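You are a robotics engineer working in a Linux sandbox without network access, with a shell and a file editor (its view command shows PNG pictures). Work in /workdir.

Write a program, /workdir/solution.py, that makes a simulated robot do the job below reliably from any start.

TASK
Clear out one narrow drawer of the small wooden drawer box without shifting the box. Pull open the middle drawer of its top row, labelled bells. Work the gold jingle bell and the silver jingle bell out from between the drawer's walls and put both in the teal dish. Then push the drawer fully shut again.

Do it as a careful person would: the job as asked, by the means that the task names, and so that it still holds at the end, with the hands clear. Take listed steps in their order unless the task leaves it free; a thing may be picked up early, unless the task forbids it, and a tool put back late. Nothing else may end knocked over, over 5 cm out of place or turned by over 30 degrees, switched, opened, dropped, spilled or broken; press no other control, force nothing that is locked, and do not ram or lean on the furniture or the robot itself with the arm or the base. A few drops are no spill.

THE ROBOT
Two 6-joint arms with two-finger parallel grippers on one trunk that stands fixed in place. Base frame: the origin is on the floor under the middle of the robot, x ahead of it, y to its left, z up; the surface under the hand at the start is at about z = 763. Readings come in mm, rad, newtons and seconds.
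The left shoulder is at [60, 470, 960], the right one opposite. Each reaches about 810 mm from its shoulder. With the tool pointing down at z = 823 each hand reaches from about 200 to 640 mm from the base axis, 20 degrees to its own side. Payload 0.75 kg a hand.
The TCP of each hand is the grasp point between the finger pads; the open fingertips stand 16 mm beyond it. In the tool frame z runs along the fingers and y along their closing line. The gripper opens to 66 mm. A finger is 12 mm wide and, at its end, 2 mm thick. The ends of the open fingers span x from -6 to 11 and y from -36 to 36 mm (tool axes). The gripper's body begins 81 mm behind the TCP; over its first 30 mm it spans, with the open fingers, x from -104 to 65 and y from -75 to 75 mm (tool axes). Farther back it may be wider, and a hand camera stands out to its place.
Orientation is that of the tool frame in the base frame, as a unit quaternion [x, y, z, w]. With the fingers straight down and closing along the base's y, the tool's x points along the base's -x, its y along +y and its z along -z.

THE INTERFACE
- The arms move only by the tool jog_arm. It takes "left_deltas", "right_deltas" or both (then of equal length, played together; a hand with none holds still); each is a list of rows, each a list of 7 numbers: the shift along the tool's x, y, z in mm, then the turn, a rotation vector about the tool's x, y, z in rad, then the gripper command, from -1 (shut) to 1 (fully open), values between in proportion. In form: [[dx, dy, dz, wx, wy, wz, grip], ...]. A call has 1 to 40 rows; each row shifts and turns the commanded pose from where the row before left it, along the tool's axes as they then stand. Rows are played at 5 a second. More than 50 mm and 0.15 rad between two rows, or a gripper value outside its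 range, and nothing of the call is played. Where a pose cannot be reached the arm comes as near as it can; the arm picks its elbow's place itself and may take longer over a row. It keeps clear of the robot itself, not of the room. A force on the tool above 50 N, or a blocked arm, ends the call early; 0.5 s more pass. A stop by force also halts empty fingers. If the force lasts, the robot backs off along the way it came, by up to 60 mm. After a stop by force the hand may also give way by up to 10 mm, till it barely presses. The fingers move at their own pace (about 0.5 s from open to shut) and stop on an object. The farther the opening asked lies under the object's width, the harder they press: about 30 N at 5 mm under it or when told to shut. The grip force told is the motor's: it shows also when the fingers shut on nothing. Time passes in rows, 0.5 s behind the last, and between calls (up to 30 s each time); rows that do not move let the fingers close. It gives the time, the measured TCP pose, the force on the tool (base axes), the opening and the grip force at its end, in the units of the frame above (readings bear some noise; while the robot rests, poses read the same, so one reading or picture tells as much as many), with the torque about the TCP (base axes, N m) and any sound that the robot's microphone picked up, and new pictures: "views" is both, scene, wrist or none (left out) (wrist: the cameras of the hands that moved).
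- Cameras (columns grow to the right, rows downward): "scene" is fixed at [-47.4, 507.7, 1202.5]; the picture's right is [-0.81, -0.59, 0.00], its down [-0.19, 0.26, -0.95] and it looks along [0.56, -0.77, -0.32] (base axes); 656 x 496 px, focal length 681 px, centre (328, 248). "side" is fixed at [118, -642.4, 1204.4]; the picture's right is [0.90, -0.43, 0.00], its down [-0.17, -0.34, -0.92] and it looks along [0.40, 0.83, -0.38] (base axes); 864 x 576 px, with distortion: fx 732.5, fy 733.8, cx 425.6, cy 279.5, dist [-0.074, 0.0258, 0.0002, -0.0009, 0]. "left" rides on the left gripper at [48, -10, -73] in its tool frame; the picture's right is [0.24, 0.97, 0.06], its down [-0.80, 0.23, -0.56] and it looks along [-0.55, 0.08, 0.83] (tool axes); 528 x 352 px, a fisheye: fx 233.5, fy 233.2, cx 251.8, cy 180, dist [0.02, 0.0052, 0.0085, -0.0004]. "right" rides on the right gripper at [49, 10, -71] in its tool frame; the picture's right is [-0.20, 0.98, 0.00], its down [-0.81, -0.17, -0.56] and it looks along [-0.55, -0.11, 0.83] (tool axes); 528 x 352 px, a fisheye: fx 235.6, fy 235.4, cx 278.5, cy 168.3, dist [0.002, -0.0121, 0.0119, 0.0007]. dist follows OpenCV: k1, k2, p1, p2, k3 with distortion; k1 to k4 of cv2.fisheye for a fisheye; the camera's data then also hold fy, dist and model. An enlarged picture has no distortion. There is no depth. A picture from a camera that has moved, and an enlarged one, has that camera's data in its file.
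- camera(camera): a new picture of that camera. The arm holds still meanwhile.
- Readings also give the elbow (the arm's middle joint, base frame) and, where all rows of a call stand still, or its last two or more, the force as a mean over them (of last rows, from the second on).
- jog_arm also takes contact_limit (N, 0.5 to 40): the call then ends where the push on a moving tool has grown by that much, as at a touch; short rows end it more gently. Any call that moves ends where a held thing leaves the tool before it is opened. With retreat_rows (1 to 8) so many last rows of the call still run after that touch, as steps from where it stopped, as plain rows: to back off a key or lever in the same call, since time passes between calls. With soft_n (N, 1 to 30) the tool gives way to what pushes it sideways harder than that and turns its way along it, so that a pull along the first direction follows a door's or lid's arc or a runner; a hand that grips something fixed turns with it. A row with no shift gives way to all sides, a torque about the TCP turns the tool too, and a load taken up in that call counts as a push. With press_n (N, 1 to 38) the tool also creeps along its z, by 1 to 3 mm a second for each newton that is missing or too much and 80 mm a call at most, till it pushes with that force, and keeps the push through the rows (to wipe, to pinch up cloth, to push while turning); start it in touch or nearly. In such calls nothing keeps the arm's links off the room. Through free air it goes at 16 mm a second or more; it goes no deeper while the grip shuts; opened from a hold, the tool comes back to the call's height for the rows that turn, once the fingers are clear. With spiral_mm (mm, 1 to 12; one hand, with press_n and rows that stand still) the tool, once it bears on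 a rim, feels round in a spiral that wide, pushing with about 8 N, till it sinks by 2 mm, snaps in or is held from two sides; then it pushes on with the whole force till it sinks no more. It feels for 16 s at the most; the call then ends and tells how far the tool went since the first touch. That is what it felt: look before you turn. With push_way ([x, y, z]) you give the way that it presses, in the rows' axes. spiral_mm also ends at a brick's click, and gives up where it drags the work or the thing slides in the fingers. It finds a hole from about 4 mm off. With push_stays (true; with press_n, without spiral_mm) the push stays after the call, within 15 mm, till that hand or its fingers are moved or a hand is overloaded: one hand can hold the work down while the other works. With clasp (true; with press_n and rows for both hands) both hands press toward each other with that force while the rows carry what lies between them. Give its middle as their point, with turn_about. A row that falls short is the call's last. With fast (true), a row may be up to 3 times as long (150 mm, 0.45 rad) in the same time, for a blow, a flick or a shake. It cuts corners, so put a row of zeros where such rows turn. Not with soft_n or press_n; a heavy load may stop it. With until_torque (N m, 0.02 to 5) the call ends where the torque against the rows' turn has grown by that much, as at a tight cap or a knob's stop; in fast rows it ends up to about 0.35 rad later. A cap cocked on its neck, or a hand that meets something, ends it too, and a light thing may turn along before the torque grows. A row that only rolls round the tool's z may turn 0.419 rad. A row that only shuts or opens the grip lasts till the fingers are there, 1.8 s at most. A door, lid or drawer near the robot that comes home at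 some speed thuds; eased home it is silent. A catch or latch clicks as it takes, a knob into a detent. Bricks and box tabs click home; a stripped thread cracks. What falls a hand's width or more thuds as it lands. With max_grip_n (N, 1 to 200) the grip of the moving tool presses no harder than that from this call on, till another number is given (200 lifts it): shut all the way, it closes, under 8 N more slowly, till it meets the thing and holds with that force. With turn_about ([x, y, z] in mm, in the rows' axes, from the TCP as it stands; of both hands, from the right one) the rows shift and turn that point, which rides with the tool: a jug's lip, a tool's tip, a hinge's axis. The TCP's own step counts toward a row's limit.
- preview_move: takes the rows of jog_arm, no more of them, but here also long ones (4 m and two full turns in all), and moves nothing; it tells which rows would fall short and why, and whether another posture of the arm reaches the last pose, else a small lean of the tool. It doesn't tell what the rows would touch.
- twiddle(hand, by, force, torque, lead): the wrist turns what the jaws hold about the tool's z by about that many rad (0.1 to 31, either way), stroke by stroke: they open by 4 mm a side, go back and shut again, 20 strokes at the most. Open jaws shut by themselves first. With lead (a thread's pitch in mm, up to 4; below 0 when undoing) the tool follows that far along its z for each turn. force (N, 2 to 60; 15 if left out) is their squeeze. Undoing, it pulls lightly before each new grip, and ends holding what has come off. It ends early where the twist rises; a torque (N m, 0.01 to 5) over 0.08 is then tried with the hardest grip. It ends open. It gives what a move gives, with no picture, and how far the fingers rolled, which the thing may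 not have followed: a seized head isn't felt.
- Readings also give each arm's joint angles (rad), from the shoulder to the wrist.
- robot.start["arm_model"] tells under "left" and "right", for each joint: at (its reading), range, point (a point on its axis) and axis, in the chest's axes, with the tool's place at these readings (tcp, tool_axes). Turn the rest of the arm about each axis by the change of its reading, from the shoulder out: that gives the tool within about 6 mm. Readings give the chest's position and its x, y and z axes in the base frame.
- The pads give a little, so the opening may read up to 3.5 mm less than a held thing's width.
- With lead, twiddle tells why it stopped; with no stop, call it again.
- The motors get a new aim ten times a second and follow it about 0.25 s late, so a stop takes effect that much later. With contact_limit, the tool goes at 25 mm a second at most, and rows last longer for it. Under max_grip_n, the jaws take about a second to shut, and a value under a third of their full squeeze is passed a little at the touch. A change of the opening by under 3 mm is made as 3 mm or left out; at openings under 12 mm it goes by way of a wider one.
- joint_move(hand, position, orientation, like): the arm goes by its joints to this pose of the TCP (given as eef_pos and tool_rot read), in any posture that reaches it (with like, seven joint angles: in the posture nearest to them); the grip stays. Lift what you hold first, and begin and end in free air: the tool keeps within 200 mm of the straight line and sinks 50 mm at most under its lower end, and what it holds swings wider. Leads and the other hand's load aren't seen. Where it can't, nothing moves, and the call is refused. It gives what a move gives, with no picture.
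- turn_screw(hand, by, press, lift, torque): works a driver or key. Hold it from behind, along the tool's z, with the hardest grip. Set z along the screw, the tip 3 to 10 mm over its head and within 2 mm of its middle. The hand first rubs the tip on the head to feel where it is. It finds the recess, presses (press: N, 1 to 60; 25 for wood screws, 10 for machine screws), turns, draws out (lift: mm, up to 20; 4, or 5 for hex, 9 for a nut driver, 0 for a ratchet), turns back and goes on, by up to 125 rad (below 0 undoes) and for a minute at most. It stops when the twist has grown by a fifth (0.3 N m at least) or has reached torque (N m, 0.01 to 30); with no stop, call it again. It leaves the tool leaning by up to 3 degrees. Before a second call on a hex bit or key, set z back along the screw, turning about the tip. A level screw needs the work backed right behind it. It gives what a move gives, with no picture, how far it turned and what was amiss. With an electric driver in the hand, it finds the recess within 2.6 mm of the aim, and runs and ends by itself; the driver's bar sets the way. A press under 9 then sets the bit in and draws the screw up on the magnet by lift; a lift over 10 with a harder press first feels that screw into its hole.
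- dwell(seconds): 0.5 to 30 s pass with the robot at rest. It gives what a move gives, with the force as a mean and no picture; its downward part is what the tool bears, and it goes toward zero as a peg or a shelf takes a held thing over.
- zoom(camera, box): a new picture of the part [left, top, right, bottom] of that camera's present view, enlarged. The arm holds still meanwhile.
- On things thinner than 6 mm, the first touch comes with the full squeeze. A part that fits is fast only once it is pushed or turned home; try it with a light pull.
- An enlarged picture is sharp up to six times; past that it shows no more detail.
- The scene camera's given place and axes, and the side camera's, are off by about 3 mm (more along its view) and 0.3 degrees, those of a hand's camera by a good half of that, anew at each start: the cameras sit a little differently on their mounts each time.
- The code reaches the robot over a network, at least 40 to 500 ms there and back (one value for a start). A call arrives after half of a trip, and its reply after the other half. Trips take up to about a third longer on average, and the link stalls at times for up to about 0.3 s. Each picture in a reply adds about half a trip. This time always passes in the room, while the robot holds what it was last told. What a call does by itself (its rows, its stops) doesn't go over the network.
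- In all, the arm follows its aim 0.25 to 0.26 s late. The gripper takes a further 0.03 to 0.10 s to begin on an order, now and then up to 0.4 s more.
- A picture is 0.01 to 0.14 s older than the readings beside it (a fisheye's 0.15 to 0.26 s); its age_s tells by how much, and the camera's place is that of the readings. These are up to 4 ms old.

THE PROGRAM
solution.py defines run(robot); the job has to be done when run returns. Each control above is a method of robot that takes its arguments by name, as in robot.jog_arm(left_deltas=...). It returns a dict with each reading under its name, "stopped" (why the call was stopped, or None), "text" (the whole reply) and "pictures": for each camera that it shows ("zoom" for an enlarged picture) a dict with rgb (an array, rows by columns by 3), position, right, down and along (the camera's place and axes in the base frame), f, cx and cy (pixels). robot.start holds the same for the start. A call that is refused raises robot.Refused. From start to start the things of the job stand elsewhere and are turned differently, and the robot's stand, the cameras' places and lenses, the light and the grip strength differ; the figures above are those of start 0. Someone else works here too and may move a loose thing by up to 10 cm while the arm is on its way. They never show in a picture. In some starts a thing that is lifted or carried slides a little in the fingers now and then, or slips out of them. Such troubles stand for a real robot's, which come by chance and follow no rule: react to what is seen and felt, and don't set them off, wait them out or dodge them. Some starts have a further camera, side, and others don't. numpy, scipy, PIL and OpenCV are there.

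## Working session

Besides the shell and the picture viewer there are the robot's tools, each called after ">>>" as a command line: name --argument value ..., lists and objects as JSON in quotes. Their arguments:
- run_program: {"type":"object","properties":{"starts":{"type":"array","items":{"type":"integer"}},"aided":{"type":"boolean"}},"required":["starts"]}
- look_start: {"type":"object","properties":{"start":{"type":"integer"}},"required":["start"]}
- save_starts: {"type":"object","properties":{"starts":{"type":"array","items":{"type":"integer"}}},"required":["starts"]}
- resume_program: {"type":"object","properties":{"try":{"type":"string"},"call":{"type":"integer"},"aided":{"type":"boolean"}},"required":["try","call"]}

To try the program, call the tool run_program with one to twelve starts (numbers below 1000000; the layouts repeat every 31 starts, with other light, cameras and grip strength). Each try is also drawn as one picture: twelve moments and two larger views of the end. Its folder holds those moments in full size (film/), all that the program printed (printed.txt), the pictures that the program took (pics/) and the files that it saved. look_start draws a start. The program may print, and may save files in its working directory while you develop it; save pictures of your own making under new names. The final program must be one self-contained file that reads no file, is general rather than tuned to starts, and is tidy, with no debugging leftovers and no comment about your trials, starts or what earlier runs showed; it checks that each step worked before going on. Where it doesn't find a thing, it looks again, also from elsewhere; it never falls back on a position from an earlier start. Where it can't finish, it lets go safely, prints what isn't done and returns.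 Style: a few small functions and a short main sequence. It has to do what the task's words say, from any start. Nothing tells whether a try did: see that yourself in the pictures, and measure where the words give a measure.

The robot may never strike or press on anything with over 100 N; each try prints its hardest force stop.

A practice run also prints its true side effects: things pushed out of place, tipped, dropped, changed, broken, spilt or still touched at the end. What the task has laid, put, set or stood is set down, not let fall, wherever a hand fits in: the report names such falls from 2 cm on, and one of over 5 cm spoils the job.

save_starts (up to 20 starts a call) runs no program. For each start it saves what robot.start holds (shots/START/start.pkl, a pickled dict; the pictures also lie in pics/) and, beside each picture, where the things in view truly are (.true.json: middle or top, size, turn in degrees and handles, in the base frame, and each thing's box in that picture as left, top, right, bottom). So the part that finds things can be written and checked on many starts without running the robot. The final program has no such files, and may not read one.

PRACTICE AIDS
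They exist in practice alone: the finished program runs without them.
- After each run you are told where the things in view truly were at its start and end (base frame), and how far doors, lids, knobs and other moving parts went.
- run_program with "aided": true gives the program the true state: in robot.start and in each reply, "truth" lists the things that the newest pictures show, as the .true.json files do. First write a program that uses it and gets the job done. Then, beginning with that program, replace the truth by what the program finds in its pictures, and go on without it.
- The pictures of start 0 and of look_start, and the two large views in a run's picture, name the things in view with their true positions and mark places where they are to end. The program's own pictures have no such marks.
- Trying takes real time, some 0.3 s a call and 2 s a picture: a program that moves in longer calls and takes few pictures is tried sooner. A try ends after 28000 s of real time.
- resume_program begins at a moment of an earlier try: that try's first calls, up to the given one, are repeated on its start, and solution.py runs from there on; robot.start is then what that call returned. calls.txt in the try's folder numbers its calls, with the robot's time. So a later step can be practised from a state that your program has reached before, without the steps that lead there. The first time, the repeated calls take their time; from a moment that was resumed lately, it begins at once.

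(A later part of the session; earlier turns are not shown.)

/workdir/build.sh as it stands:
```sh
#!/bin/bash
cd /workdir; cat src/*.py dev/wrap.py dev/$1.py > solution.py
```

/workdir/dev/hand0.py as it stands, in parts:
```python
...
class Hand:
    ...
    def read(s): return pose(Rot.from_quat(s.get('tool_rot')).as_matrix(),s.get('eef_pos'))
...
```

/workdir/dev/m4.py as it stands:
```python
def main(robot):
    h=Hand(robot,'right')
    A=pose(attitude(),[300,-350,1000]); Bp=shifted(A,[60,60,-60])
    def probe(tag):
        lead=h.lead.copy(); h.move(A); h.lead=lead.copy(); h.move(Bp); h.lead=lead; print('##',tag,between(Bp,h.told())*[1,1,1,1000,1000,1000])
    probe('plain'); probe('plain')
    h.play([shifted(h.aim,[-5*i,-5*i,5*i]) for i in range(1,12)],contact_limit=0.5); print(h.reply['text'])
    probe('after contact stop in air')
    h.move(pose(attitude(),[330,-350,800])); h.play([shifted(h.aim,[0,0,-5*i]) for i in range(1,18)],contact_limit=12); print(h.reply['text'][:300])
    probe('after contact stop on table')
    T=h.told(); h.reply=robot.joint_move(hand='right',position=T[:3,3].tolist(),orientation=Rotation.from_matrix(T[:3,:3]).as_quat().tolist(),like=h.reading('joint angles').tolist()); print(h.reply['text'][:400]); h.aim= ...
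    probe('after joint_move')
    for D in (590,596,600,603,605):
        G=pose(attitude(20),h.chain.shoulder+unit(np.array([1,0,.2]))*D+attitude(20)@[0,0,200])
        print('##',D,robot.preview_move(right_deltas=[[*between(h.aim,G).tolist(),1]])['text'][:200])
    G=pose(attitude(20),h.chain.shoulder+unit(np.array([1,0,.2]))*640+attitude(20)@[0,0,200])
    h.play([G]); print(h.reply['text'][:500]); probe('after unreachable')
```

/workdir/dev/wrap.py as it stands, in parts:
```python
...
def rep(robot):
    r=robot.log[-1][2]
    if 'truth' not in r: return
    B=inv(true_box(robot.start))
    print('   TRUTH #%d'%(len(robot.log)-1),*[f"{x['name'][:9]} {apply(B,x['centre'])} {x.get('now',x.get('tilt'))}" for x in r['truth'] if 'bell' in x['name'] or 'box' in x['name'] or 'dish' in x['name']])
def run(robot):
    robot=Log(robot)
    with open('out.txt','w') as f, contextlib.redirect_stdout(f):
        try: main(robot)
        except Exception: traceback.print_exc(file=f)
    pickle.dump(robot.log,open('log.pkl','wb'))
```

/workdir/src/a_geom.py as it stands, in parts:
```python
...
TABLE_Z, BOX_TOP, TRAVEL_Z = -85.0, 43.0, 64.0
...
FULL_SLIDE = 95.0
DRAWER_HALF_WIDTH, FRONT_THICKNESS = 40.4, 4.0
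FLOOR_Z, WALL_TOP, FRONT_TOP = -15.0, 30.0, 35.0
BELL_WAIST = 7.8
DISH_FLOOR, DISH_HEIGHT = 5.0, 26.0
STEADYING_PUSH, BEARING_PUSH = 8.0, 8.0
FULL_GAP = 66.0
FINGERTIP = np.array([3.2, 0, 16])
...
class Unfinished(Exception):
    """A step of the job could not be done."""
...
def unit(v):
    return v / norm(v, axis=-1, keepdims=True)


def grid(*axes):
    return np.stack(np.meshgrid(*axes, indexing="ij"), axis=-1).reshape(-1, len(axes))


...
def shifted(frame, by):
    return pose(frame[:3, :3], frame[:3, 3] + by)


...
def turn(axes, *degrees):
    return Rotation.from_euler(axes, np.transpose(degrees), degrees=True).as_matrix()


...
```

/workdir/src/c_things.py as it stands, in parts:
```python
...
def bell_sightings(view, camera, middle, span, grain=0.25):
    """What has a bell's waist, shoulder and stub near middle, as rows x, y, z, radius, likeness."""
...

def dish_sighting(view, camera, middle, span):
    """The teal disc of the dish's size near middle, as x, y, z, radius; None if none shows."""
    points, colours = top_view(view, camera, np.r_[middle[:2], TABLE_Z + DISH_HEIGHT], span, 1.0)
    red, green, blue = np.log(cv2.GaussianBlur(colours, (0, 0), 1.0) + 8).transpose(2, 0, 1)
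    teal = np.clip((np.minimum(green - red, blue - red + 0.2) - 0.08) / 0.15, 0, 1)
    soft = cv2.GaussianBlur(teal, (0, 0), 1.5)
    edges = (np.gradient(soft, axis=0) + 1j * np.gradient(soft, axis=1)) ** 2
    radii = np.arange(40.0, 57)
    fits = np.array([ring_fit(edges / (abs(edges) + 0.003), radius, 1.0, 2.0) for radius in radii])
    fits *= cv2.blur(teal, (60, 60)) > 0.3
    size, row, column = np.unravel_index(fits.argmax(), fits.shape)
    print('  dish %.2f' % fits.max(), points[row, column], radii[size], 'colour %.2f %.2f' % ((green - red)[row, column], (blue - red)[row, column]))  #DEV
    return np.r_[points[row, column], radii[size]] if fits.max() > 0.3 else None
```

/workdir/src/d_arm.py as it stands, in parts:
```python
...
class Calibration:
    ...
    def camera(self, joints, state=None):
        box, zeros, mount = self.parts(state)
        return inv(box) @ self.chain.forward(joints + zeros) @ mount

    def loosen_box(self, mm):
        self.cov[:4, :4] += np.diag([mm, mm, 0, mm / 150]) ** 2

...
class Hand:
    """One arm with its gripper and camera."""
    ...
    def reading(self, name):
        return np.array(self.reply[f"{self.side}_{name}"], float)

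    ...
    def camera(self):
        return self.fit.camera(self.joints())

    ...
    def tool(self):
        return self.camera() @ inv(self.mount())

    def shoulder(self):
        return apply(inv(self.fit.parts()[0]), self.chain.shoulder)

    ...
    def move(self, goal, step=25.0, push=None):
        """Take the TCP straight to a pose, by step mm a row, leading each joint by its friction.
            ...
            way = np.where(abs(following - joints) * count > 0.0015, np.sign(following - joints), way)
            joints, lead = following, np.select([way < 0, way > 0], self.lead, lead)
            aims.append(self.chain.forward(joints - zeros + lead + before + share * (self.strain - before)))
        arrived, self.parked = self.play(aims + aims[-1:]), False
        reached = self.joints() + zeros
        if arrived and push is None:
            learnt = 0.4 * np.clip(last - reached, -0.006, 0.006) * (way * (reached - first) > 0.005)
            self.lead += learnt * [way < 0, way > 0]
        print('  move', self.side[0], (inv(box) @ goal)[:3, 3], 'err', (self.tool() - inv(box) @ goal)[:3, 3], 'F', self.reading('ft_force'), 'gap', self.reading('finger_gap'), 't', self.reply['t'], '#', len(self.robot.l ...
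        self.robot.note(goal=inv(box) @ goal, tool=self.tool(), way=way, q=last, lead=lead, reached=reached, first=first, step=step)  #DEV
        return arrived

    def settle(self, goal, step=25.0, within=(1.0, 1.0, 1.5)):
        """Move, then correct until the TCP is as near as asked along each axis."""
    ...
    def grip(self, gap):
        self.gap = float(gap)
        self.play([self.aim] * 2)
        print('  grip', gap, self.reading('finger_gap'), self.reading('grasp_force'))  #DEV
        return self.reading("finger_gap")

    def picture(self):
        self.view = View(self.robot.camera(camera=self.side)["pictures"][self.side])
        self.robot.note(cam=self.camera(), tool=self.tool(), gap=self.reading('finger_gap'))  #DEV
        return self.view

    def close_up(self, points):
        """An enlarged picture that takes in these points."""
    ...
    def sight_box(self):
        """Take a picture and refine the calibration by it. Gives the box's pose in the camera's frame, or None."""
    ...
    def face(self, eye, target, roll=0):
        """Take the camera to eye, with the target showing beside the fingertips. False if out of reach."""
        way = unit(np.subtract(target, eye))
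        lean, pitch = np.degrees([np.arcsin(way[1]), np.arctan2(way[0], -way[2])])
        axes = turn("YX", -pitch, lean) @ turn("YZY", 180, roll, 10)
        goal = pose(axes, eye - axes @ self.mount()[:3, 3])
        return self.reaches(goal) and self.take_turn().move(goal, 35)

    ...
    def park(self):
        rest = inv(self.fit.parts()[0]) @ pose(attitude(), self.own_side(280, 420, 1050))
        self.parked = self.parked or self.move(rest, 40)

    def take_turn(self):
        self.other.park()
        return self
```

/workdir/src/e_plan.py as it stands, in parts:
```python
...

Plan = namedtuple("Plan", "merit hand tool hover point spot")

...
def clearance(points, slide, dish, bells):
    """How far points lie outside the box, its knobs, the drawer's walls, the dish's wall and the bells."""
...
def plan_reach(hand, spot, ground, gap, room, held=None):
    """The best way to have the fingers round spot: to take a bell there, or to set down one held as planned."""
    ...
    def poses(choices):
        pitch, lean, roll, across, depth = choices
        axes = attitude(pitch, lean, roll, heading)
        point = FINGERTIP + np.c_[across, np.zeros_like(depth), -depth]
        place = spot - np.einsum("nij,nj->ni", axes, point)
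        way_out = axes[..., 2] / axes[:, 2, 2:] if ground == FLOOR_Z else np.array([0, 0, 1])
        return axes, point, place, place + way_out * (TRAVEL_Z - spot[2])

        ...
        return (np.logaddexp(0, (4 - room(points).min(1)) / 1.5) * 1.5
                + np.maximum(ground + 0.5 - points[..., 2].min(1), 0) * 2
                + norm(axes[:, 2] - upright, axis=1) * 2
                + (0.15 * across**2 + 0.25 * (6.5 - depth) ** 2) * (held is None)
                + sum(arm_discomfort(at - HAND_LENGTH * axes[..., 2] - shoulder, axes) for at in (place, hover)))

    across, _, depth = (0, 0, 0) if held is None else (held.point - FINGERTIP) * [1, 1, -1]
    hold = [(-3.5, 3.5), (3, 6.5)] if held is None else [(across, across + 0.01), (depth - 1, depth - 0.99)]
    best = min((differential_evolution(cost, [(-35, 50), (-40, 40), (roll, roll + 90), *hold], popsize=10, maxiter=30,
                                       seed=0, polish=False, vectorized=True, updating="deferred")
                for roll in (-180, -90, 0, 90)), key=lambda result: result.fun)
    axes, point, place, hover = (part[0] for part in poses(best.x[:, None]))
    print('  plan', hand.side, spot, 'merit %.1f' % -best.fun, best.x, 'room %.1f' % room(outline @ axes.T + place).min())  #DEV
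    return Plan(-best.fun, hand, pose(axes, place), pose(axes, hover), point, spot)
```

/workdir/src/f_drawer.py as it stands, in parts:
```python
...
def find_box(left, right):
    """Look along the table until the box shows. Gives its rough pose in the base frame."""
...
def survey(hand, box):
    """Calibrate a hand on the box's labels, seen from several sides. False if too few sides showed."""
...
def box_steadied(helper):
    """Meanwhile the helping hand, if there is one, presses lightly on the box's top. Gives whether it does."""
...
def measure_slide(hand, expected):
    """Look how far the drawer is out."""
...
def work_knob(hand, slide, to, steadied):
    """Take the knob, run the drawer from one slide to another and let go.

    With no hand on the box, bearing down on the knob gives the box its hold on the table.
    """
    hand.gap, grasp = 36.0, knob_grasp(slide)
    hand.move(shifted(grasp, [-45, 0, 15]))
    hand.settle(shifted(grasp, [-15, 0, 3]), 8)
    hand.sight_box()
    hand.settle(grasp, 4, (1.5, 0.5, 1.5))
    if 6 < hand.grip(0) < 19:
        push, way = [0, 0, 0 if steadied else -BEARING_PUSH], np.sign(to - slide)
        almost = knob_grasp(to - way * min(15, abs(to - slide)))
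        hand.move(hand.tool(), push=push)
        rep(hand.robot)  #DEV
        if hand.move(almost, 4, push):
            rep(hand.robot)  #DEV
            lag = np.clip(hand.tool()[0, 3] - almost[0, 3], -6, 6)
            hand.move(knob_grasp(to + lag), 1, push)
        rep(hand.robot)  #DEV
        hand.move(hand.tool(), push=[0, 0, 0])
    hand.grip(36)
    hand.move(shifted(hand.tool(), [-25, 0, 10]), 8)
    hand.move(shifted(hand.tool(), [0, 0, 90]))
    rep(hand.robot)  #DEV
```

```bash
cd /workdir && sed -i 's/popsize=10, maxiter=30/popsize=16, maxiter=50/' src/e_plan.py && cat >> src/f_drawer.py <<'EOF'
def run_drawer(hands, slide, to, within):
    """Pull or push the drawer till it is seen to be within so many mm of a slide. Gives the slide."""
    worker, helper = (*hands, None)[:2]
    for attempt in range(4):
        slide = measure_slide(worker, slide)
        rep(worker.robot)  #DEV
        if abs(slide - to) <= within or attempt == 3:
            return slide
        with box_steadied(helper) as steadied:
            rep(worker.robot)  #DEV
            beyond = (2 if steadied else 0.5) + attempt
            work_knob(worker, slide, to + np.sign(to - slide) * beyond, steadied)
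        for hand in hands:
            hand.fit.loosen_box(1.5)
        slide = to


EOF
python3 - <<'EOF'
s=open('/workdir/src/f_drawer.py').read()
s=s.replace('''    hand.settle(shifted(grasp, [-15, 0, 3]), 8)
''','''    hand.settle(shifted(grasp, [-15, 0, 3]), 8)
    hand.fit.loosen_box(1)
''')
open('/workdir/src/f_drawer.py','w').write(s)
EOF
cat > src/g_bells.py <<'EOF'
# ---------------------------------------------------------------- the bells

def views_onto(hands, target):
    """Take a camera to one place after another above the target, and give the hand that is there."""
    nearest_first = sorted(hands, key=lambda hand: norm(hand.shoulder() - target))
    for back, hand, (aside, roll) in itertools.product((0, 35, 100), nearest_first, ((15, 140), (-15, 80))):
        heading = hand.heading(target)
        eye = np.r_[target[:2], TRAVEL_Z + 85] + turn("XYZ", 0, 0, heading) @ [-back, aside, 0]
        if hand.face(eye, target, roll - heading):
            hand.sight_box()
            yield hand


def look_for_bells(hands, middle, span):
    """The bells that show from two sides within span of middle, likeliest first: x, y, z, radius."""
    corners = middle + grid([-span - 8, span + 8], [-span - 8, span + 8], [0])
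    seen = [bell_sightings(hand.close_up(corners), hand.camera(), middle, span + 12)
            for hand in itertools.islice(views_onto(hands, middle), 2)]
    if len(seen) < 2:
        return []
    bells = [(one + other) / 2 for one, other in itertools.product(*seen) if norm((one - other)[:2]) < 4]
    print('  bells near', middle, *[str(b.round(2).tolist()) for b in bells]); rep(hands[0].robot)  #DEV
    return [bell[:4] for bell in sorted(bells, key=lambda bell: -bell[4])
            if bell[4] > 0.5 and abs(bell[:2] - middle[:2]).max() < span]


def find_dish(hands, near):
    """Look for the dish, first near a place and then farther round: x, y, z of its rim, radius."""
    places = sorted(grid([-150, 20], np.r_[-300:301:150], [TABLE_Z]), key=lambda place: norm(place - near[:3]))
    for place in [near[:3], *places]:
        for hand in itertools.islice(views_onto(hands, place), 2):
            if (dish := dish_sighting(hand.view, hand.camera(), place, 170)) is not None:
                return dish
    raise Unfinished("the teal dish is nowhere to be seen")


def search_table(hands, near, dish):
    """Look over the table for a bell that has slipped away."""
    places = grid([-170, -55, 60], np.r_[-345:346:115], [TABLE_Z + BELL_WAIST])
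    for place in sorted(places, key=lambda place: norm((place - near)[:2])):
        if clearance(place, 0, dish + [0, 0, -100, 0], []) > 0:
            strays = [bell for bell in look_for_bells(hands, place, 65) if norm((bell - dish)[:2]) > dish[3] - 8]
            if strays:
                return strays[:1]
    return []


def drawer_middle(slide):
    return np.array([(FRONT_THICKNESS - slide) / 2, 0, FLOOR_Z + BELL_WAIST])


def dish_middle(dish):
    return np.r_[dish[:2], TABLE_Z + DISH_FLOOR + BELL_WAIST]


def plan_setting_down(grasp, middle, slide, dish, bells):
    """Plan to set the bell down near middle, clear of the bells that lie about."""
    spots = middle + grid(np.r_[-16:17:4], np.r_[-16:17:4], [0])
    spot = max(spots, key=lambda spot: min([27, *(norm(spot - bell[:3]) for bell in bells)]) - 0.2 * norm(spot - middle))
    return plan_reach(grasp.hand, spot, spot[2] - BELL_WAIST, 27, lambda at: clearance(at, slide, dish, bells), grasp)


def plan_delivery(grasp, slide, dish, delivered):
    middle = dish_middle(dish) - [0 if delivered else 12, 0, 0]
    return plan_setting_down(grasp, middle, slide, dish, delivered)


def choose_grasp(hands, bells, slide, dish, delivered):
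    """The best of the hands' ways to take one of the bells; a hand that also reaches the dish is preferred."""
    grasps = []
    for hand, bell in itertools.product(hands, bells):
        others = [other for other in bells if other is not bell]
        grasps.append(plan_reach(hand, bell[:3], bell[2] - BELL_WAIST, 2 * bell[3] + 6.5,
                                 lambda at: clearance(at, slide, dish, others)))
    grasps = [grasp for grasp in grasps if grasp.merit > LEAST_MERIT]
    if not grasps:
        raise Unfinished("a bell lies where the fingers do not fit")
    return max(grasps, key=lambda grasp: grasp.merit + max(plan_delivery(grasp, slide, dish, delivered).merit / 2, -2.5))


def holds_bell(hand):
    return 8 < hand.reading("finger_gap") < 23


def take_bell(grasp):
    """Go in along the fingers, close on the bell and lift it out. True if it is in the hand then."""
    hand = grasp.hand.take_turn()
    way_out = unit((grasp.hover - grasp.tool)[:3, 3])
    hand.gap = grasp.gap
    hand.move(grasp.hover)
    hand.sight_box()
    if all(hand.settle(shifted(grasp.tool, way_out * short), step, within)
           for short, step, within in ((28, 12, 3), (12, 5, (0.9, 0.9, 2)), (0, 3, (1.5, 1.5, 2)))):
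        rep(hand.robot)  #DEV
        hand.grip(0)
        rep(hand.robot)  #DEV
    hand.move(shifted(grasp.tool, way_out * 20), 4)
    hand.settle(grasp.hover, 10, 8)
    rep(hand.robot)  #DEV
    return hand.gap == 0 and holds_bell(hand)


def set_down(plan):
    hand = plan.hand
    if hand.move(shifted(plan.tool, unit((plan.hover - plan.tool)[:3, 3]) * 14), 12):
        hand.move(plan.tool, 4)
    rep(hand.robot)  #DEV
    hand.grip(plan.gap)
    hand.move(shifted(plan.tool, unit((plan.hover - plan.tool)[:3, 3]) * 20), 5)
    hand.move(plan.hover)
    rep(hand.robot)  #DEV


def deliver(grasp, slide, dish, delivered, waiting):
    """Carry the bell to the dish, looking on the way whether that still stands there, and set it down.

    If this hand does not reach the dish, it leaves the bell in the middle of the drawer for the other one.
    """
    hand = grasp.hand
    for _ in range(4):
        plan = plan_delivery(grasp, slide, dish, delivered)
        if plan.merit < LEAST_MERIT / 2:
            break
        for stop in (plan.hover, shifted(plan.tool, [0, 0, 45])):
            hand.move(stop, 18)
            if not holds_bell(hand):
                return hand.move(shifted(hand.tool(), [0, 0, plan.hover[2, 3] - hand.tool()[2, 3]]))
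            seen = dish_sighting(hand.picture(), hand.camera(), dish, 170)
            if seen is None or norm((seen - dish)[:2]) > 7:
                break
        else:
            return set_down(plan)
        hand.move(plan.hover)
        seen = find_dish([hand], dish) if seen is None else seen
        dish, delivered = seen, [bell + np.r_[(seen - dish)[:2], 0, 0] for bell in delivered]
    plan = plan_setting_down(grasp, drawer_middle(slide), slide, dish, waiting)
    hand.move(plan.hover, 18)
    return set_down(plan)


def clear_drawer(hands, slide):
    """Move bells until both are seen in the dish."""
    dish = last_place = drawer_middle(slide)
    for _ in range(10):
        dish = find_dish(hands, dish)
        delivered = look_for_bells(hands, dish_middle(dish), dish[3] - 10)
        if len(delivered) >= 2:
            return
        bells = look_for_bells(hands, drawer_middle(slide), 38)[:2] or search_table(hands, last_place, dish)
        if not bells:
            break
        grasp = choose_grasp(hands, bells, slide, dish, delivered)
        print('## grasp', grasp.hand.side, grasp.spot, 'merit %.1f' % grasp.merit)  #DEV
        if take_bell(grasp):
            deliver(grasp, slide, dish, delivered, [bell for bell in bells if norm(bell[:3] - grasp.spot) > 1])
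        last_place = grasp.hand.tool()[:3, 3]
    raise Unfinished("not both bells are in the dish")


EOF
cat > src/h_main.py <<'EOF'
# ---------------------------------------------------------------- the job

def ready_hands(left, right):
    """Find the box and calibrate on it. Gives the hands that can work there, the nearer one first."""
    box = find_box(left, right)
    hands = sorted((hand for hand in (left, right) if survey(hand, box)), key=lambda hand: norm(hand.shoulder()))
    if not hands:
        raise Unfinished("the drawer box is out of reach")
    return hands


def run(robot):
    left, right = Hand(robot, "left"), Hand(robot, "right")
    left.other, right.other = right, left
    try:
        hands = ready_hands(left, right)
        slide = run_drawer(hands, 0, FULL_SLIDE, 3)
        if slide < 80:
            raise Unfinished("the drawer does not open")
        for hand in hands[1:]:
            measure_slide(hand, slide)
        clear_drawer(hands, slide)
        if run_drawer(hands, slide, 0, 1) > 2:
            raise Unfinished("the drawer is not fully shut")
    except (Unfinished, robot.Refused) as trouble:
        print("Not done:", trouble)
    left.park()
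    right.park()
EOF
python3 - <<'EOF'
s=open('/workdir/src/e_plan.py').read()
s=s.replace('"merit hand tool hover point spot"','"merit hand tool hover point spot gap"').replace('point, spot)','point, spot, gap)').replace('if ground == FLOOR_Z','if ground > FLOOR_Z - 1')
open('/workdir/src/e_plan.py','w').write(s)
s=open('/workdir/dev/wrap.py').read()
s=s.replace('def run(robot):','job=run\ndef run(robot):').replace("x['name'][:9]","x['name'][:4]")
open('/workdir/dev/wrap.py','w').write(s)
open('/workdir/dev/full.py','w').write('def main(robot):\n    job(robot)\n')
EOF
./build.sh full; python3 -c "import solution"
```

```text
(no output)
```

>>> run_program --starts '[2,26]' --aided true

```text
start 2: the program ran to its end; ended at 196 s after 83 calls; force stops 0; side effects: none; picture: runs/011_start2/film.png
truly, at the start (base frame, mm): bells drawer middle [544.0, 49.0, 842.0], slid to 0.0 (shut 0.0, open 95.0); sorting dish middle [376.0, -124.0, 770.0], turned -73.0 degrees; small drawer box middle [553.0, 50.0, 822.0], turned -85.0 degrees; buttons drawer middle [536.0, 142.0, 842.0], slid to 0.0 (shut 0.0, open 95.0); foam drawer middle [536.0, 142.0, 781.0], slid to 0.0 (shut 0.0, open 95.0); twine drawer middle [551.0, -44.0, 842.0], slid to 0.0 (shut 0.0, open 95.0); enamel dot backing film middle [449.0, 263.0, 758.0], turned -70.0 degrees; gems drawer middle [544.0, 49.0, 781.0], slid to 0.0 (shut 0.0, open 95.0); spare drawer middle [551.0, -44.0, 781.0], slid to 0.0 (shut 0.0, open 95.0); blue pulpboard tag middle [443.0, 349.0, 758.0], turned -111.0 degrees; cream pulpboard tag middle [404.0, 425.0, 758.0], turned -47.0 degrees; press crank middle [717.0, 209.0, 890.0], turned to 0.0 degrees (shut 0.0, open 1080.0)
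truly, at the end (base frame, mm): bells drawer middle [449.0, 41.0, 842.0], slid to 94.2 (shut 0.0, open 95.0); jingle bell middle [445.0, 71.0, 837.0], turned -34.0 degrees; sorting dish middle [376.0, -124.0, 770.0], turned -73.0 degrees; jingle bell middle [448.0, 37.0, 837.0], turned 36.0 degrees; small drawer box middle [553.0, 50.0, 822.0], turned -85.0 degrees; twine drawer middle [551.0, -44.0, 842.0], slid to 0.0 (shut 0.0, open 95.0); gems drawer middle [543.0, 49.0, 781.0], slid to 0.0 (shut 0.0, open 95.0); buttons drawer middle [535.0, 142.0, 842.0], slid to 0.0 (shut 0.0, open 95.0); spare drawer middle [551.0, -44.0, 781.0], slid to 0.0 (shut 0.0, open 95.0); foam drawer middle [535.0, 142.0, 781.0], slid to 0.0 (shut 0.0, open 95.0); small enamel dot middle [437.0, 229.0, 760.0], turned -70.0 degrees; small enamel dot middle [448.0, 233.0, 760.0], turned -70.0 degrees; small enamel dot middle [434.0, 238.0, 760.0], turned -70.0 degrees; small enamel dot middle [459.0, 237.0, 760.0], turned -70.0 degrees; small enamel dot middle [445.0, 242.0, 760.0], turned -70.0 degrees; small enamel dot middle [470.0, 241.0, 760.0], turned -70.0 degrees
truly, parts that move: bells drawer slides from 0 (shut) to 95 (open) mm: 0 at the start, 0 to 94.2 on the way, 94.2 at the end; buttons drawer slides from 0 (shut) to 95 (open) mm: 0 at the start, 0 to 0 on the way, 0 at the end; foam drawer slides from 0 (shut) to 95 (open) mm: 0 at the start, 0 to 0 on the way, 0 at the end; twine drawer slides from 0 (shut) to 95 (open) mm: 0 at the start, 0 to 0 on the way, 0 at the end; gems drawer slides from 0 (shut) to 95 (open) mm: 0 at the start, 0 to 0 on the way, 0 at the end; spare drawer slides from 0 (shut) to 95 (open) mm: 0 at the start, 0 to 0 on the way, 0 at the end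; press crank turns from 0 (shut) to 1080 (open) degrees: 0 at the start, 0 to 0 on the way, 0 at the end; stamp press lid turns from 0 (shut) to 186 (open) degrees: -1.2 at the start, -1.2 to -1.2 on the way, -1.2 at the end

start 26: the program ran to its end; ended at 179 s after 81 calls; force stops 0; side effects: none; picture: runs/011_start26/film.png
truly, at the start (base frame, mm): bells drawer middle [634.0, -18.0, 846.0], slid to 0.0 (shut 0.0, open 95.0); sorting dish middle [464.0, -176.0, 775.0], turned 116.0 degrees; small drawer box middle [644.0, -18.0, 825.0], turned -93.0 degrees; buttons drawer middle [639.0, 75.0, 846.0], slid to 0.0 (shut 0.0, open 95.0); enamel dot backing film middle [615.0, 200.0, 762.0], turned -120.0 degrees; twine drawer middle [629.0, -111.0, 846.0], slid to 0.0 (shut 0.0, open 95.0); foam drawer middle [639.0, 75.0, 785.0], slid to 0.0 (shut 0.0, open 95.0); blue pulpboard tag middle [606.0, 284.0, 762.0], turned -118.0 degrees; gems drawer middle [634.0, -18.0, 785.0], slid to 0.0 (shut 0.0, open 95.0); spare drawer middle [629.0, -111.0, 785.0], slid to 0.0 (shut 0.0, open 95.0); cream pulpboard tag middle [669.0, 360.0, 762.0], turned -38.0 degrees; cocoa card middle [629.0, -471.0, 769.0], turned -91.0 degrees; ink pad lid middle [724.0, -320.0, 774.0], turned -76.0 degrees
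truly, at the end (base frame, mm): bells drawer middle [539.0, -14.0, 846.0], slid to 95.0 (shut 0.0, open 95.0); jingle bell middle [517.0, 16.0, 840.0], turned 125.0 degrees; sorting dish middle [464.0, -176.0, 775.0], turned 116.0 degrees; jingle bell middle [540.0, -18.0, 840.0], turned -121.0 degrees; small drawer box middle [643.0, -19.0, 825.0], turned -93.0 degrees; buttons drawer middle [638.0, 75.0, 846.0], slid to 0.0 (shut 0.0, open 95.0); twine drawer middle [629.0, -111.0, 846.0], slid to 0.0 (shut 0.0, open 95.0); gems drawer middle [633.0, -18.0, 785.0], slid to 0.0 (shut 0.0, open 95.0); foam drawer middle [638.0, 75.0, 785.0], slid to 0.0 (shut 0.0, open 95.0); spare drawer middle [629.0, -111.0, 785.0], slid to 0.0 (shut 0.0, open 95.0); small enamel dot middle [592.0, 181.0, 763.0], turned -120.0 degrees; small enamel dot middle [582.0, 187.0, 763.0], turned -120.0 degrees; small enamel dot middle [602.0, 176.0, 763.0], turned -120.0 degrees; small enamel dot middle [612.0, 170.0, 763.0], turned -120.0 degrees; small enamel dot middle [596.0, 189.0, 763.0], turned -120.0 degrees; small enamel dot middle [586.0, 195.0, 763.0], turned -120.0 degrees
truly, parts that move: bells drawer slides from 0 (shut) to 95 (open) mm: 0 at the start, 0 to 95 on the way, 95 at the end; buttons drawer slides from 0 (shut) to 95 (open) mm: 0 at the start, 0 to 0 on the way, 0 at the end; twine drawer slides from 0 (shut) to 95 (open) mm: 0 at the start, 0 to 0 on the way, 0 at the end; foam drawer slides from 0 (shut) to 95 (open) mm: 0 at the start, 0 to 0 on the way, 0 at the end; gems drawer slides from 0 (shut) to 95 (open) mm: 0 at the start, 0 to 0 on the way, 0 at the end; spare drawer slides from 0 (shut) to 95 (open) mm: 0 at the start, 0 to 0 on the way, 0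 at the end; press crank turns from 0 (shut) to 1080 (open) degrees: 0 at the start, 0 to 0 on the way, 0 at the end; stamp press lid turns from 0 (shut) to 186 (open) degrees: -1.2 at the start, -1.2 to -1.2 on the way, -1.2 at the end
```

```bash
cd /workdir && for s in 2 26; do grep -vE '^  (move|sight)' runs/011_start$s/out.txt | cut -c1-220 | tail -32; done
```

```text
   TRUTH #47 bell [-16.    0.1   0. ] 74.6 sort [-122. -159.  -72.] 0 smal [ 68.3   0.4 -20. ] 0
   TRUTH #48 bell [-36.1  -0.3   0. ] 94.0 sort [-122. -159.  -72.] 0 smal [ 68.3   0.4 -20. ] 0
  grip 36 36.3 0.2
   TRUTH #52 bell [-36.1  -0.3   0. ] 94.2 sort [-122. -159.  -72.] 0 smal [ 68.3   0.4 -20. ] 0
  label contrast 0.43 slide 94.9
   TRUTH #58 bell [-36.1  -0.3   0. ] 94.2 jing [-37.7  29.9  -5. ] 0 sort [-122. -159.  -72.] 0 jing [-37.4  -4.2  -5. ] 0 smal [ 68.3   0.4 -20. ] 0
  label contrast 0.42 slide 94.3
  dish 0.43 [-113.4 -150.   -59. ] 40.0 colour 0.42 0.39
  bells near [-113.4 -150.   -72.2] [-145.69, -127.25, -72.2, 7.62, 0.29] [-83.06, -143.25, -72.2, 7.0, 0.29]
   TRUTH #73 bell [-36.1  -0.3   0. ] 94.2 jing [-37.7  29.9  -5. ] 0 sort [-122. -159.  -72.] 0 jing [-37.4  -4.2  -5. ] 0 smal [ 68.3   0.4 -20. ] 0
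  bells near [-45.4   0.   -7.2] [-36.44, -4.25, -7.2, 8.5, 1.15] [-35.56, 30.0, -7.2, 8.5, 1.36]
   TRUTH #83 bell [-36.1  -0.3   0. ] 94.2 jing [-37.7  29.9  -5. ] 0 sort [-122. -159.  -72.] 0 jing [-37.4  -4.2  -5. ] 0 smal [ 68.3   0.4 -20. ] 0
  plan left [-35.6  30.   -7.2] merit -3.0 [-1.8 11.9 38.5  1.   4.8] room 3.9
  plan left [-36.4  -4.2  -7.2] merit -0.5 [  4.4  -0.5 129.1   0.    6.2] room 6.1
  plan right [-35.6  30.   -7.2] merit -3.1 [ 22.   11.  141.6   0.6   4.6] room 3.5
  plan right [-36.4  -4.2  -7.2] merit -1.6 [ 16.3   3.8 -37.4   0.7   4.9] room 6.3
Traceback (most recent call last):
  File "solution.py", line 968, in run
    try: main(robot)
         ~~~~^^^^^^^
  File "solution.py", line 972, in main
    job(robot)
    ~~~^^^^^^^
  File "solution.py", line 932, in run
    clear_drawer(hands, slide)
    ~~~~~~~~~~~~^^^^^^^^^^^^^^
  File "solution.py", line 903, in clear_drawer
    grasp = choose_grasp(hands, bells, slide, dish, delivered)
  File "solution.py", line 826, in choose_grasp
    grasps = [grasp for grasp in grasps if grasp.merit > LEAST_MERIT]
                                                         ^^^^^^^^^^^
NameError: name 'LEAST_MERIT' is not defined
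   TRUTH #50 bell [-21.   -0.3   0. ] 79.8 sort [-102.8 -166.6  -71. ] 0 smal [ 68.1   0.1 -21. ] 0
   TRUTH #51 bell [-36.  -1.   0.] 95.0 sort [-102.8 -166.6  -71. ] 0 smal [ 68.1  -0.8 -21. ] 0
  grip 36 36.0 0.2
   TRUTH #55 bell [-37.   -1.1   0. ] 95.0 sort [-102.8 -166.6  -71. ] 0 smal [ 68.1  -0.8 -21. ] 0
  label contrast 0.47 slide 95.3
   TRUTH #61 bell [-36.  -1.   0.] 95.0 sort [-102.8 -166.6  -71. ] 0 jing [-34.8  -5.   -6. ] 0 smal [ 68.1  -0.8 -21. ] 0
  label contrast 0.49 slide 95.4
  dish 0.32 [ -98.7 -161.   -59. ] 40.0 colour 0.34 0.29
  bells near [ -98.7 -161.   -72.2] [-128.41, -134.0, -72.2, 7.25, 0.3] [-68.16, -144.62, -72.2, 7.12, 0.31] [-65.91, -127.0, -72.2, 7.0, 0.3]
   TRUTH #73 bell [-36.  -1.   0.] 95.0 sort [-102.8 -166.6  -71. ] 0 jing [-34.8  -5.   -6. ] 0 smal [ 68.1  -0.8 -21. ] 0
  bells near [-45.7   0.   -7.2] [-57.04, 28.62, -7.2, 8.0, 1.38] [-32.66, -4.12, -7.2, 8.0, 1.15]
   TRUTH #81 bell [-36.  -1.   0.] 95.0 jing [-59.4  27.8  -6. ] 0 sort [-102.8 -166.6  -71. ] 0 jing [-34.8  -5.   -6. ] 0 smal [ 68.1  -0.8 -21. ] 0
  plan right [-57.   28.6  -7.2] merit -5.2 [ 19.5  19.5 129.   -0.4   5.5] room 0.7
  plan right [-32.7  -4.1  -7.2] merit -2.4 [ 20.9   4.6 -38.5   1.4   4.5] room 5.8
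  plan left [-57.   28.6  -7.2] merit -10.9 [  17.7   -6.7 -159.6   -0.5    6.1] room -6.2
  plan left [-32.7  -4.1  -7.2] merit -3.9 [26.6 -9.  36.7  1.7  4.7] room 4.0
Traceback (most recent call last):
  File "solution.py", line 968, in run
    try: main(robot)
         ~~~~^^^^^^^
  File "solution.py", line 972, in main
    job(robot)
    ~~~^^^^^^^
  File "solution.py", line 932, in run
    clear_drawer(hands, slide)
    ~~~~~~~~~~~~^^^^^^^^^^^^^^
  File "solution.py", line 903, in clear_drawer
    grasp = choose_grasp(hands, bells, slide, dish, delivered)
  File "solution.py", line 826, in choose_grasp
    grasps = [grasp for grasp in grasps if grasp.merit > LEAST_MERIT]
                                                         ^^^^^^^^^^^
NameError: name 'LEAST_MERIT' is not defined
```

```bash
cd /workdir && sed -i 's/^FULL_GAP = 66.0/LEAST_MERIT = -10.0\nFULL_GAP = 66.0/' src/a_geom.py && python3 - <<'EOF'
s=open('/workdir/src/g_bells.py').read()
a=s.index('def find_dish('); b=s.index('def search_table(')
s=s[:a]+'''def look_for_dish(hands, place):
    sightings = (dish_sighting(hand.view, hand.camera(), place) for hand in views_onto(hands, np.r_[place[:2], TABLE_Z]))
    return next((dish for dish in itertools.islice(sightings, 2) if dish is not None), None)


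def find_dish(hands, near):
    """Look for the dish, first near a place and then farther round, till it is seen from above."""
    places = sorted(grid([-150, 20], np.r_[-300:301:150]), key=lambda place: norm(place - near[:2]))
    for place in [near[:2], *places]:
        dish = look_for_dish(hands, place)
        if dish is not None and norm(dish[:2] - place) > 40:
            dish = look_for_dish(hands, dish)
        if dish is not None:
            return dish
    raise Unfinished("the teal dish is nowhere to be seen")


'''+s[b:]
s=s.replace('hand.camera(), dish, 170)','hand.camera(), dish)')
open('/workdir/src/g_bells.py','w').write(s)
s=open('/workdir/src/c_things.py').read()
s=s.replace('def dish_sighting(view, camera, middle, span):','def dish_sighting(view, camera, middle):').replace('DISH_HEIGHT], span, 1.0)','DISH_HEIGHT], 250, 1.0)')
open('/workdir/src/c_things.py','w').write(s)
EOF
./build.sh full; python3 -m pyflakes solution.py 2>&1 | head; wc -l src/*
```

```text
python3.13: No module named pyflakes
  138 src/a_geom.py
  117 src/b_box.py
   52 src/c_things.py
  263 src/d_arm.py
   73 src/e_plan.py
  109 src/f_drawer.py
  166 src/g_bells.py
   28 src/h_main.py
  946 total
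```

>>> run_program --starts '[2,26]' --aided true

```text
start 2: the program ran to its end; ended at 415 s after 186 calls; force stops 0; side effects: none; picture: runs/012_start2/film.png
truly, at the start (base frame, mm): bells drawer middle [544.0, 49.0, 842.0], slid to 0.0 (shut 0.0, open 95.0); sorting dish middle [376.0, -124.0, 770.0], turned -73.0 degrees; small drawer box middle [553.0, 50.0, 822.0], turned -85.0 degrees; buttons drawer middle [536.0, 142.0, 842.0], slid to 0.0 (shut 0.0, open 95.0); foam drawer middle [536.0, 142.0, 781.0], slid to 0.0 (shut 0.0, open 95.0); twine drawer middle [551.0, -44.0, 842.0], slid to 0.0 (shut 0.0, open 95.0); enamel dot backing film middle [449.0, 263.0, 758.0], turned -70.0 degrees; gems drawer middle [544.0, 49.0, 781.0], slid to 0.0 (shut 0.0, open 95.0); spare drawer middle [551.0, -44.0, 781.0], slid to 0.0 (shut 0.0, open 95.0); blue pulpboard tag middle [443.0, 349.0, 758.0], turned -111.0 degrees; cream pulpboard tag middle [404.0, 425.0, 758.0], turned -47.0 degrees; press crank middle [717.0, 209.0, 890.0], turned to 0.0 degrees (shut 0.0, open 1080.0)
truly, at the end (base frame, mm): bells drawer middle [543.0, 49.0, 842.0], slid to 0.0 (shut 0.0, open 95.0); jingle bell middle [394.0, -120.0, 770.0], turned 168.0 degrees; sorting dish middle [376.0, -124.0, 770.0], turned -73.0 degrees; jingle bell middle [365.0, -123.0, 770.0], turned 145.0 degrees; small drawer box middle [553.0, 49.0, 822.0], turned -85.0 degrees; cream pulpboard tag middle [404.0, 425.0, 758.0], turned -47.0 degrees; blue pulpboard tag middle [443.0, 349.0, 758.0], turned -111.0 degrees; large enamel dot middle [418.0, 282.0, 760.0], turned -70.0 degrees; large enamel dot middle [429.0, 286.0, 760.0], turned -70.0 degrees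; small enamel dot middle [422.0, 272.0, 760.0], turned -70.0 degrees; large enamel dot middle [440.0, 290.0, 760.0], turned -70.0 degrees; small enamel dot middle [433.0, 276.0, 760.0], turned -70.0 degrees; large enamel dot middle [450.0, 294.0, 760.0], turned -70.0 degrees; small enamel dot middle [425.0, 263.0, 760.0], turned -70.0 degrees; small enamel dot middle [443.0, 280.0, 760.0], turned -70.0 degrees; small enamel dot middle [436.0, 267.0, 760.0], turned -70.0 degrees
truly, parts that move: bells drawer slides from 0 (shut) to 95 (open) mm: 0 at the start, 0 to 95 on the way, 0 at the end; buttons drawer slides from 0 (shut) to 95 (open) mm: 0 at the start, 0 to 0 on the way, 0 at the end; foam drawer slides from 0 (shut) to 95 (open) mm: 0 at the start, 0 to 0 on the way, 0 at the end; twine drawer slides from 0 (shut) to 95 (open) mm: 0 at the start, 0 to 0 on the way, 0 at the end; gems drawer slides from 0 (shut) to 95 (open) mm: 0 at the start, 0 to 0 on the way, 0 at the end; spare drawer slides from 0 (shut) to 95 (open) mm: 0 at the start, 0 to 0 on the way, 0 at the end; press crank turns from 0 (shut) to 1080 (open) degrees: 0 at the start, 0 to 0 on the way, 0 at the end; pull tab slides from 0 (shut) to 12 (open) mm: 0 at the start, 0 to 0 on the way, 0 at the end

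start 26: the program ran to its end; ended at 430 s after 183 calls; force stops 0; side effects: none; picture: runs/012_start26/film.png
truly, at the start (base frame, mm): bells drawer middle [634.0, -18.0, 846.0], slid to 0.0 (shut 0.0, open 95.0); sorting dish middle [464.0, -176.0, 775.0], turned 116.0 degrees; small drawer box middle [644.0, -18.0, 825.0], turned -93.0 degrees; buttons drawer middle [639.0, 75.0, 846.0], slid to 0.0 (shut 0.0, open 95.0); enamel dot backing film middle [615.0, 200.0, 762.0], turned -120.0 degrees; twine drawer middle [629.0, -111.0, 846.0], slid to 0.0 (shut 0.0, open 95.0); foam drawer middle [639.0, 75.0, 785.0], slid to 0.0 (shut 0.0, open 95.0); blue pulpboard tag middle [606.0, 284.0, 762.0], turned -118.0 degrees; gems drawer middle [634.0, -18.0, 785.0], slid to 0.0 (shut 0.0, open 95.0); spare drawer middle [629.0, -111.0, 785.0], slid to 0.0 (shut 0.0, open 95.0); cream pulpboard tag middle [669.0, 360.0, 762.0], turned -38.0 degrees; cocoa card middle [629.0, -471.0, 769.0], turned -91.0 degrees; ink pad lid middle [724.0, -320.0, 774.0], turned -76.0 degrees
truly, at the end (base frame, mm): bells drawer middle [634.0, -17.0, 846.0], slid to 0.0 (shut 0.0, open 95.0); jingle bell middle [482.0, -178.0, 774.0], turned 31.0 degrees; sorting dish middle [464.0, -176.0, 775.0], turned 116.0 degrees; jingle bell middle [453.0, -175.0, 774.0], turned -19.0 degrees; small drawer box middle [644.0, -17.0, 825.0], turned -93.0 degrees; cocoa card middle [629.0, -471.0, 769.0], turned -91.0 degrees
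truly, parts that move: bells drawer slides from 0 (shut) to 95 (open) mm: 0 at the start, 0 to 94.4 on the way, 0 at the end; buttons drawer slides from 0 (shut) to 95 (open) mm: 0 at the start, 0 to 0 on the way, 0 at the end; twine drawer slides from 0 (shut) to 95 (open) mm: 0 at the start, 0 to 0 on the way, 0 at the end; foam drawer slides from 0 (shut) to 95 (open) mm: 0 at the start, 0 to 0 on the way, 0 at the end; gems drawer slides from 0 (shut) to 95 (open) mm: 0 at the start, 0 to 0 on the way, 0 at the end; spare drawer slides from 0 (shut) to 95 (open) mm: 0 at the start, 0 to 0 on the way, 0 at the end; press crank turns from 0 (shut) to 1080 (open) degrees: 0 at the start, 0 to 0 on the way, 0 at the end; stamp press lid turns from 0 (shut) to 186 (open) degrees: -1.2 at the start, -1.2 to -1.2 on the way, -1.2 at the end
```

```bash
cd /workdir && ls && wc -l src/*.py dev/*.py && cat build.sh
```

```text
build.sh
cat.py
dev
mont.py
pics
runs
shots
solution.py
src
start0
summ.py
t1.py
t10.py
t11.py
t12.py
t13.py
t14.py
t15.py
t16.py
t17.py
t18.py
t19.py
t2.py
t20.py
t3.py
t4.py
t5.py
t6.py
t7.py
t8.py
t9.py
v
  138 src/a_geom.py
  117 src/b_box.py
   52 src/c_things.py
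  263 src/d_arm.py
   73 src/e_plan.py
  109 src/f_drawer.py
  166 src/g_bells.py
   28 src/h_main.py
   59 dev/base.py
    2 dev/full.py
   86 dev/hand0.py
   20 dev/kin0.py
   28 dev/m1.py
   35 dev/m2.py
   25 dev/m3.py
   17 dev/m4.py
   96 dev/vis0.py
   32 dev/wrap.py
 1346 total
#!/bin/bash
cd /workdir; cat src/*.py dev/wrap.py dev/$1.py > solution.py
```

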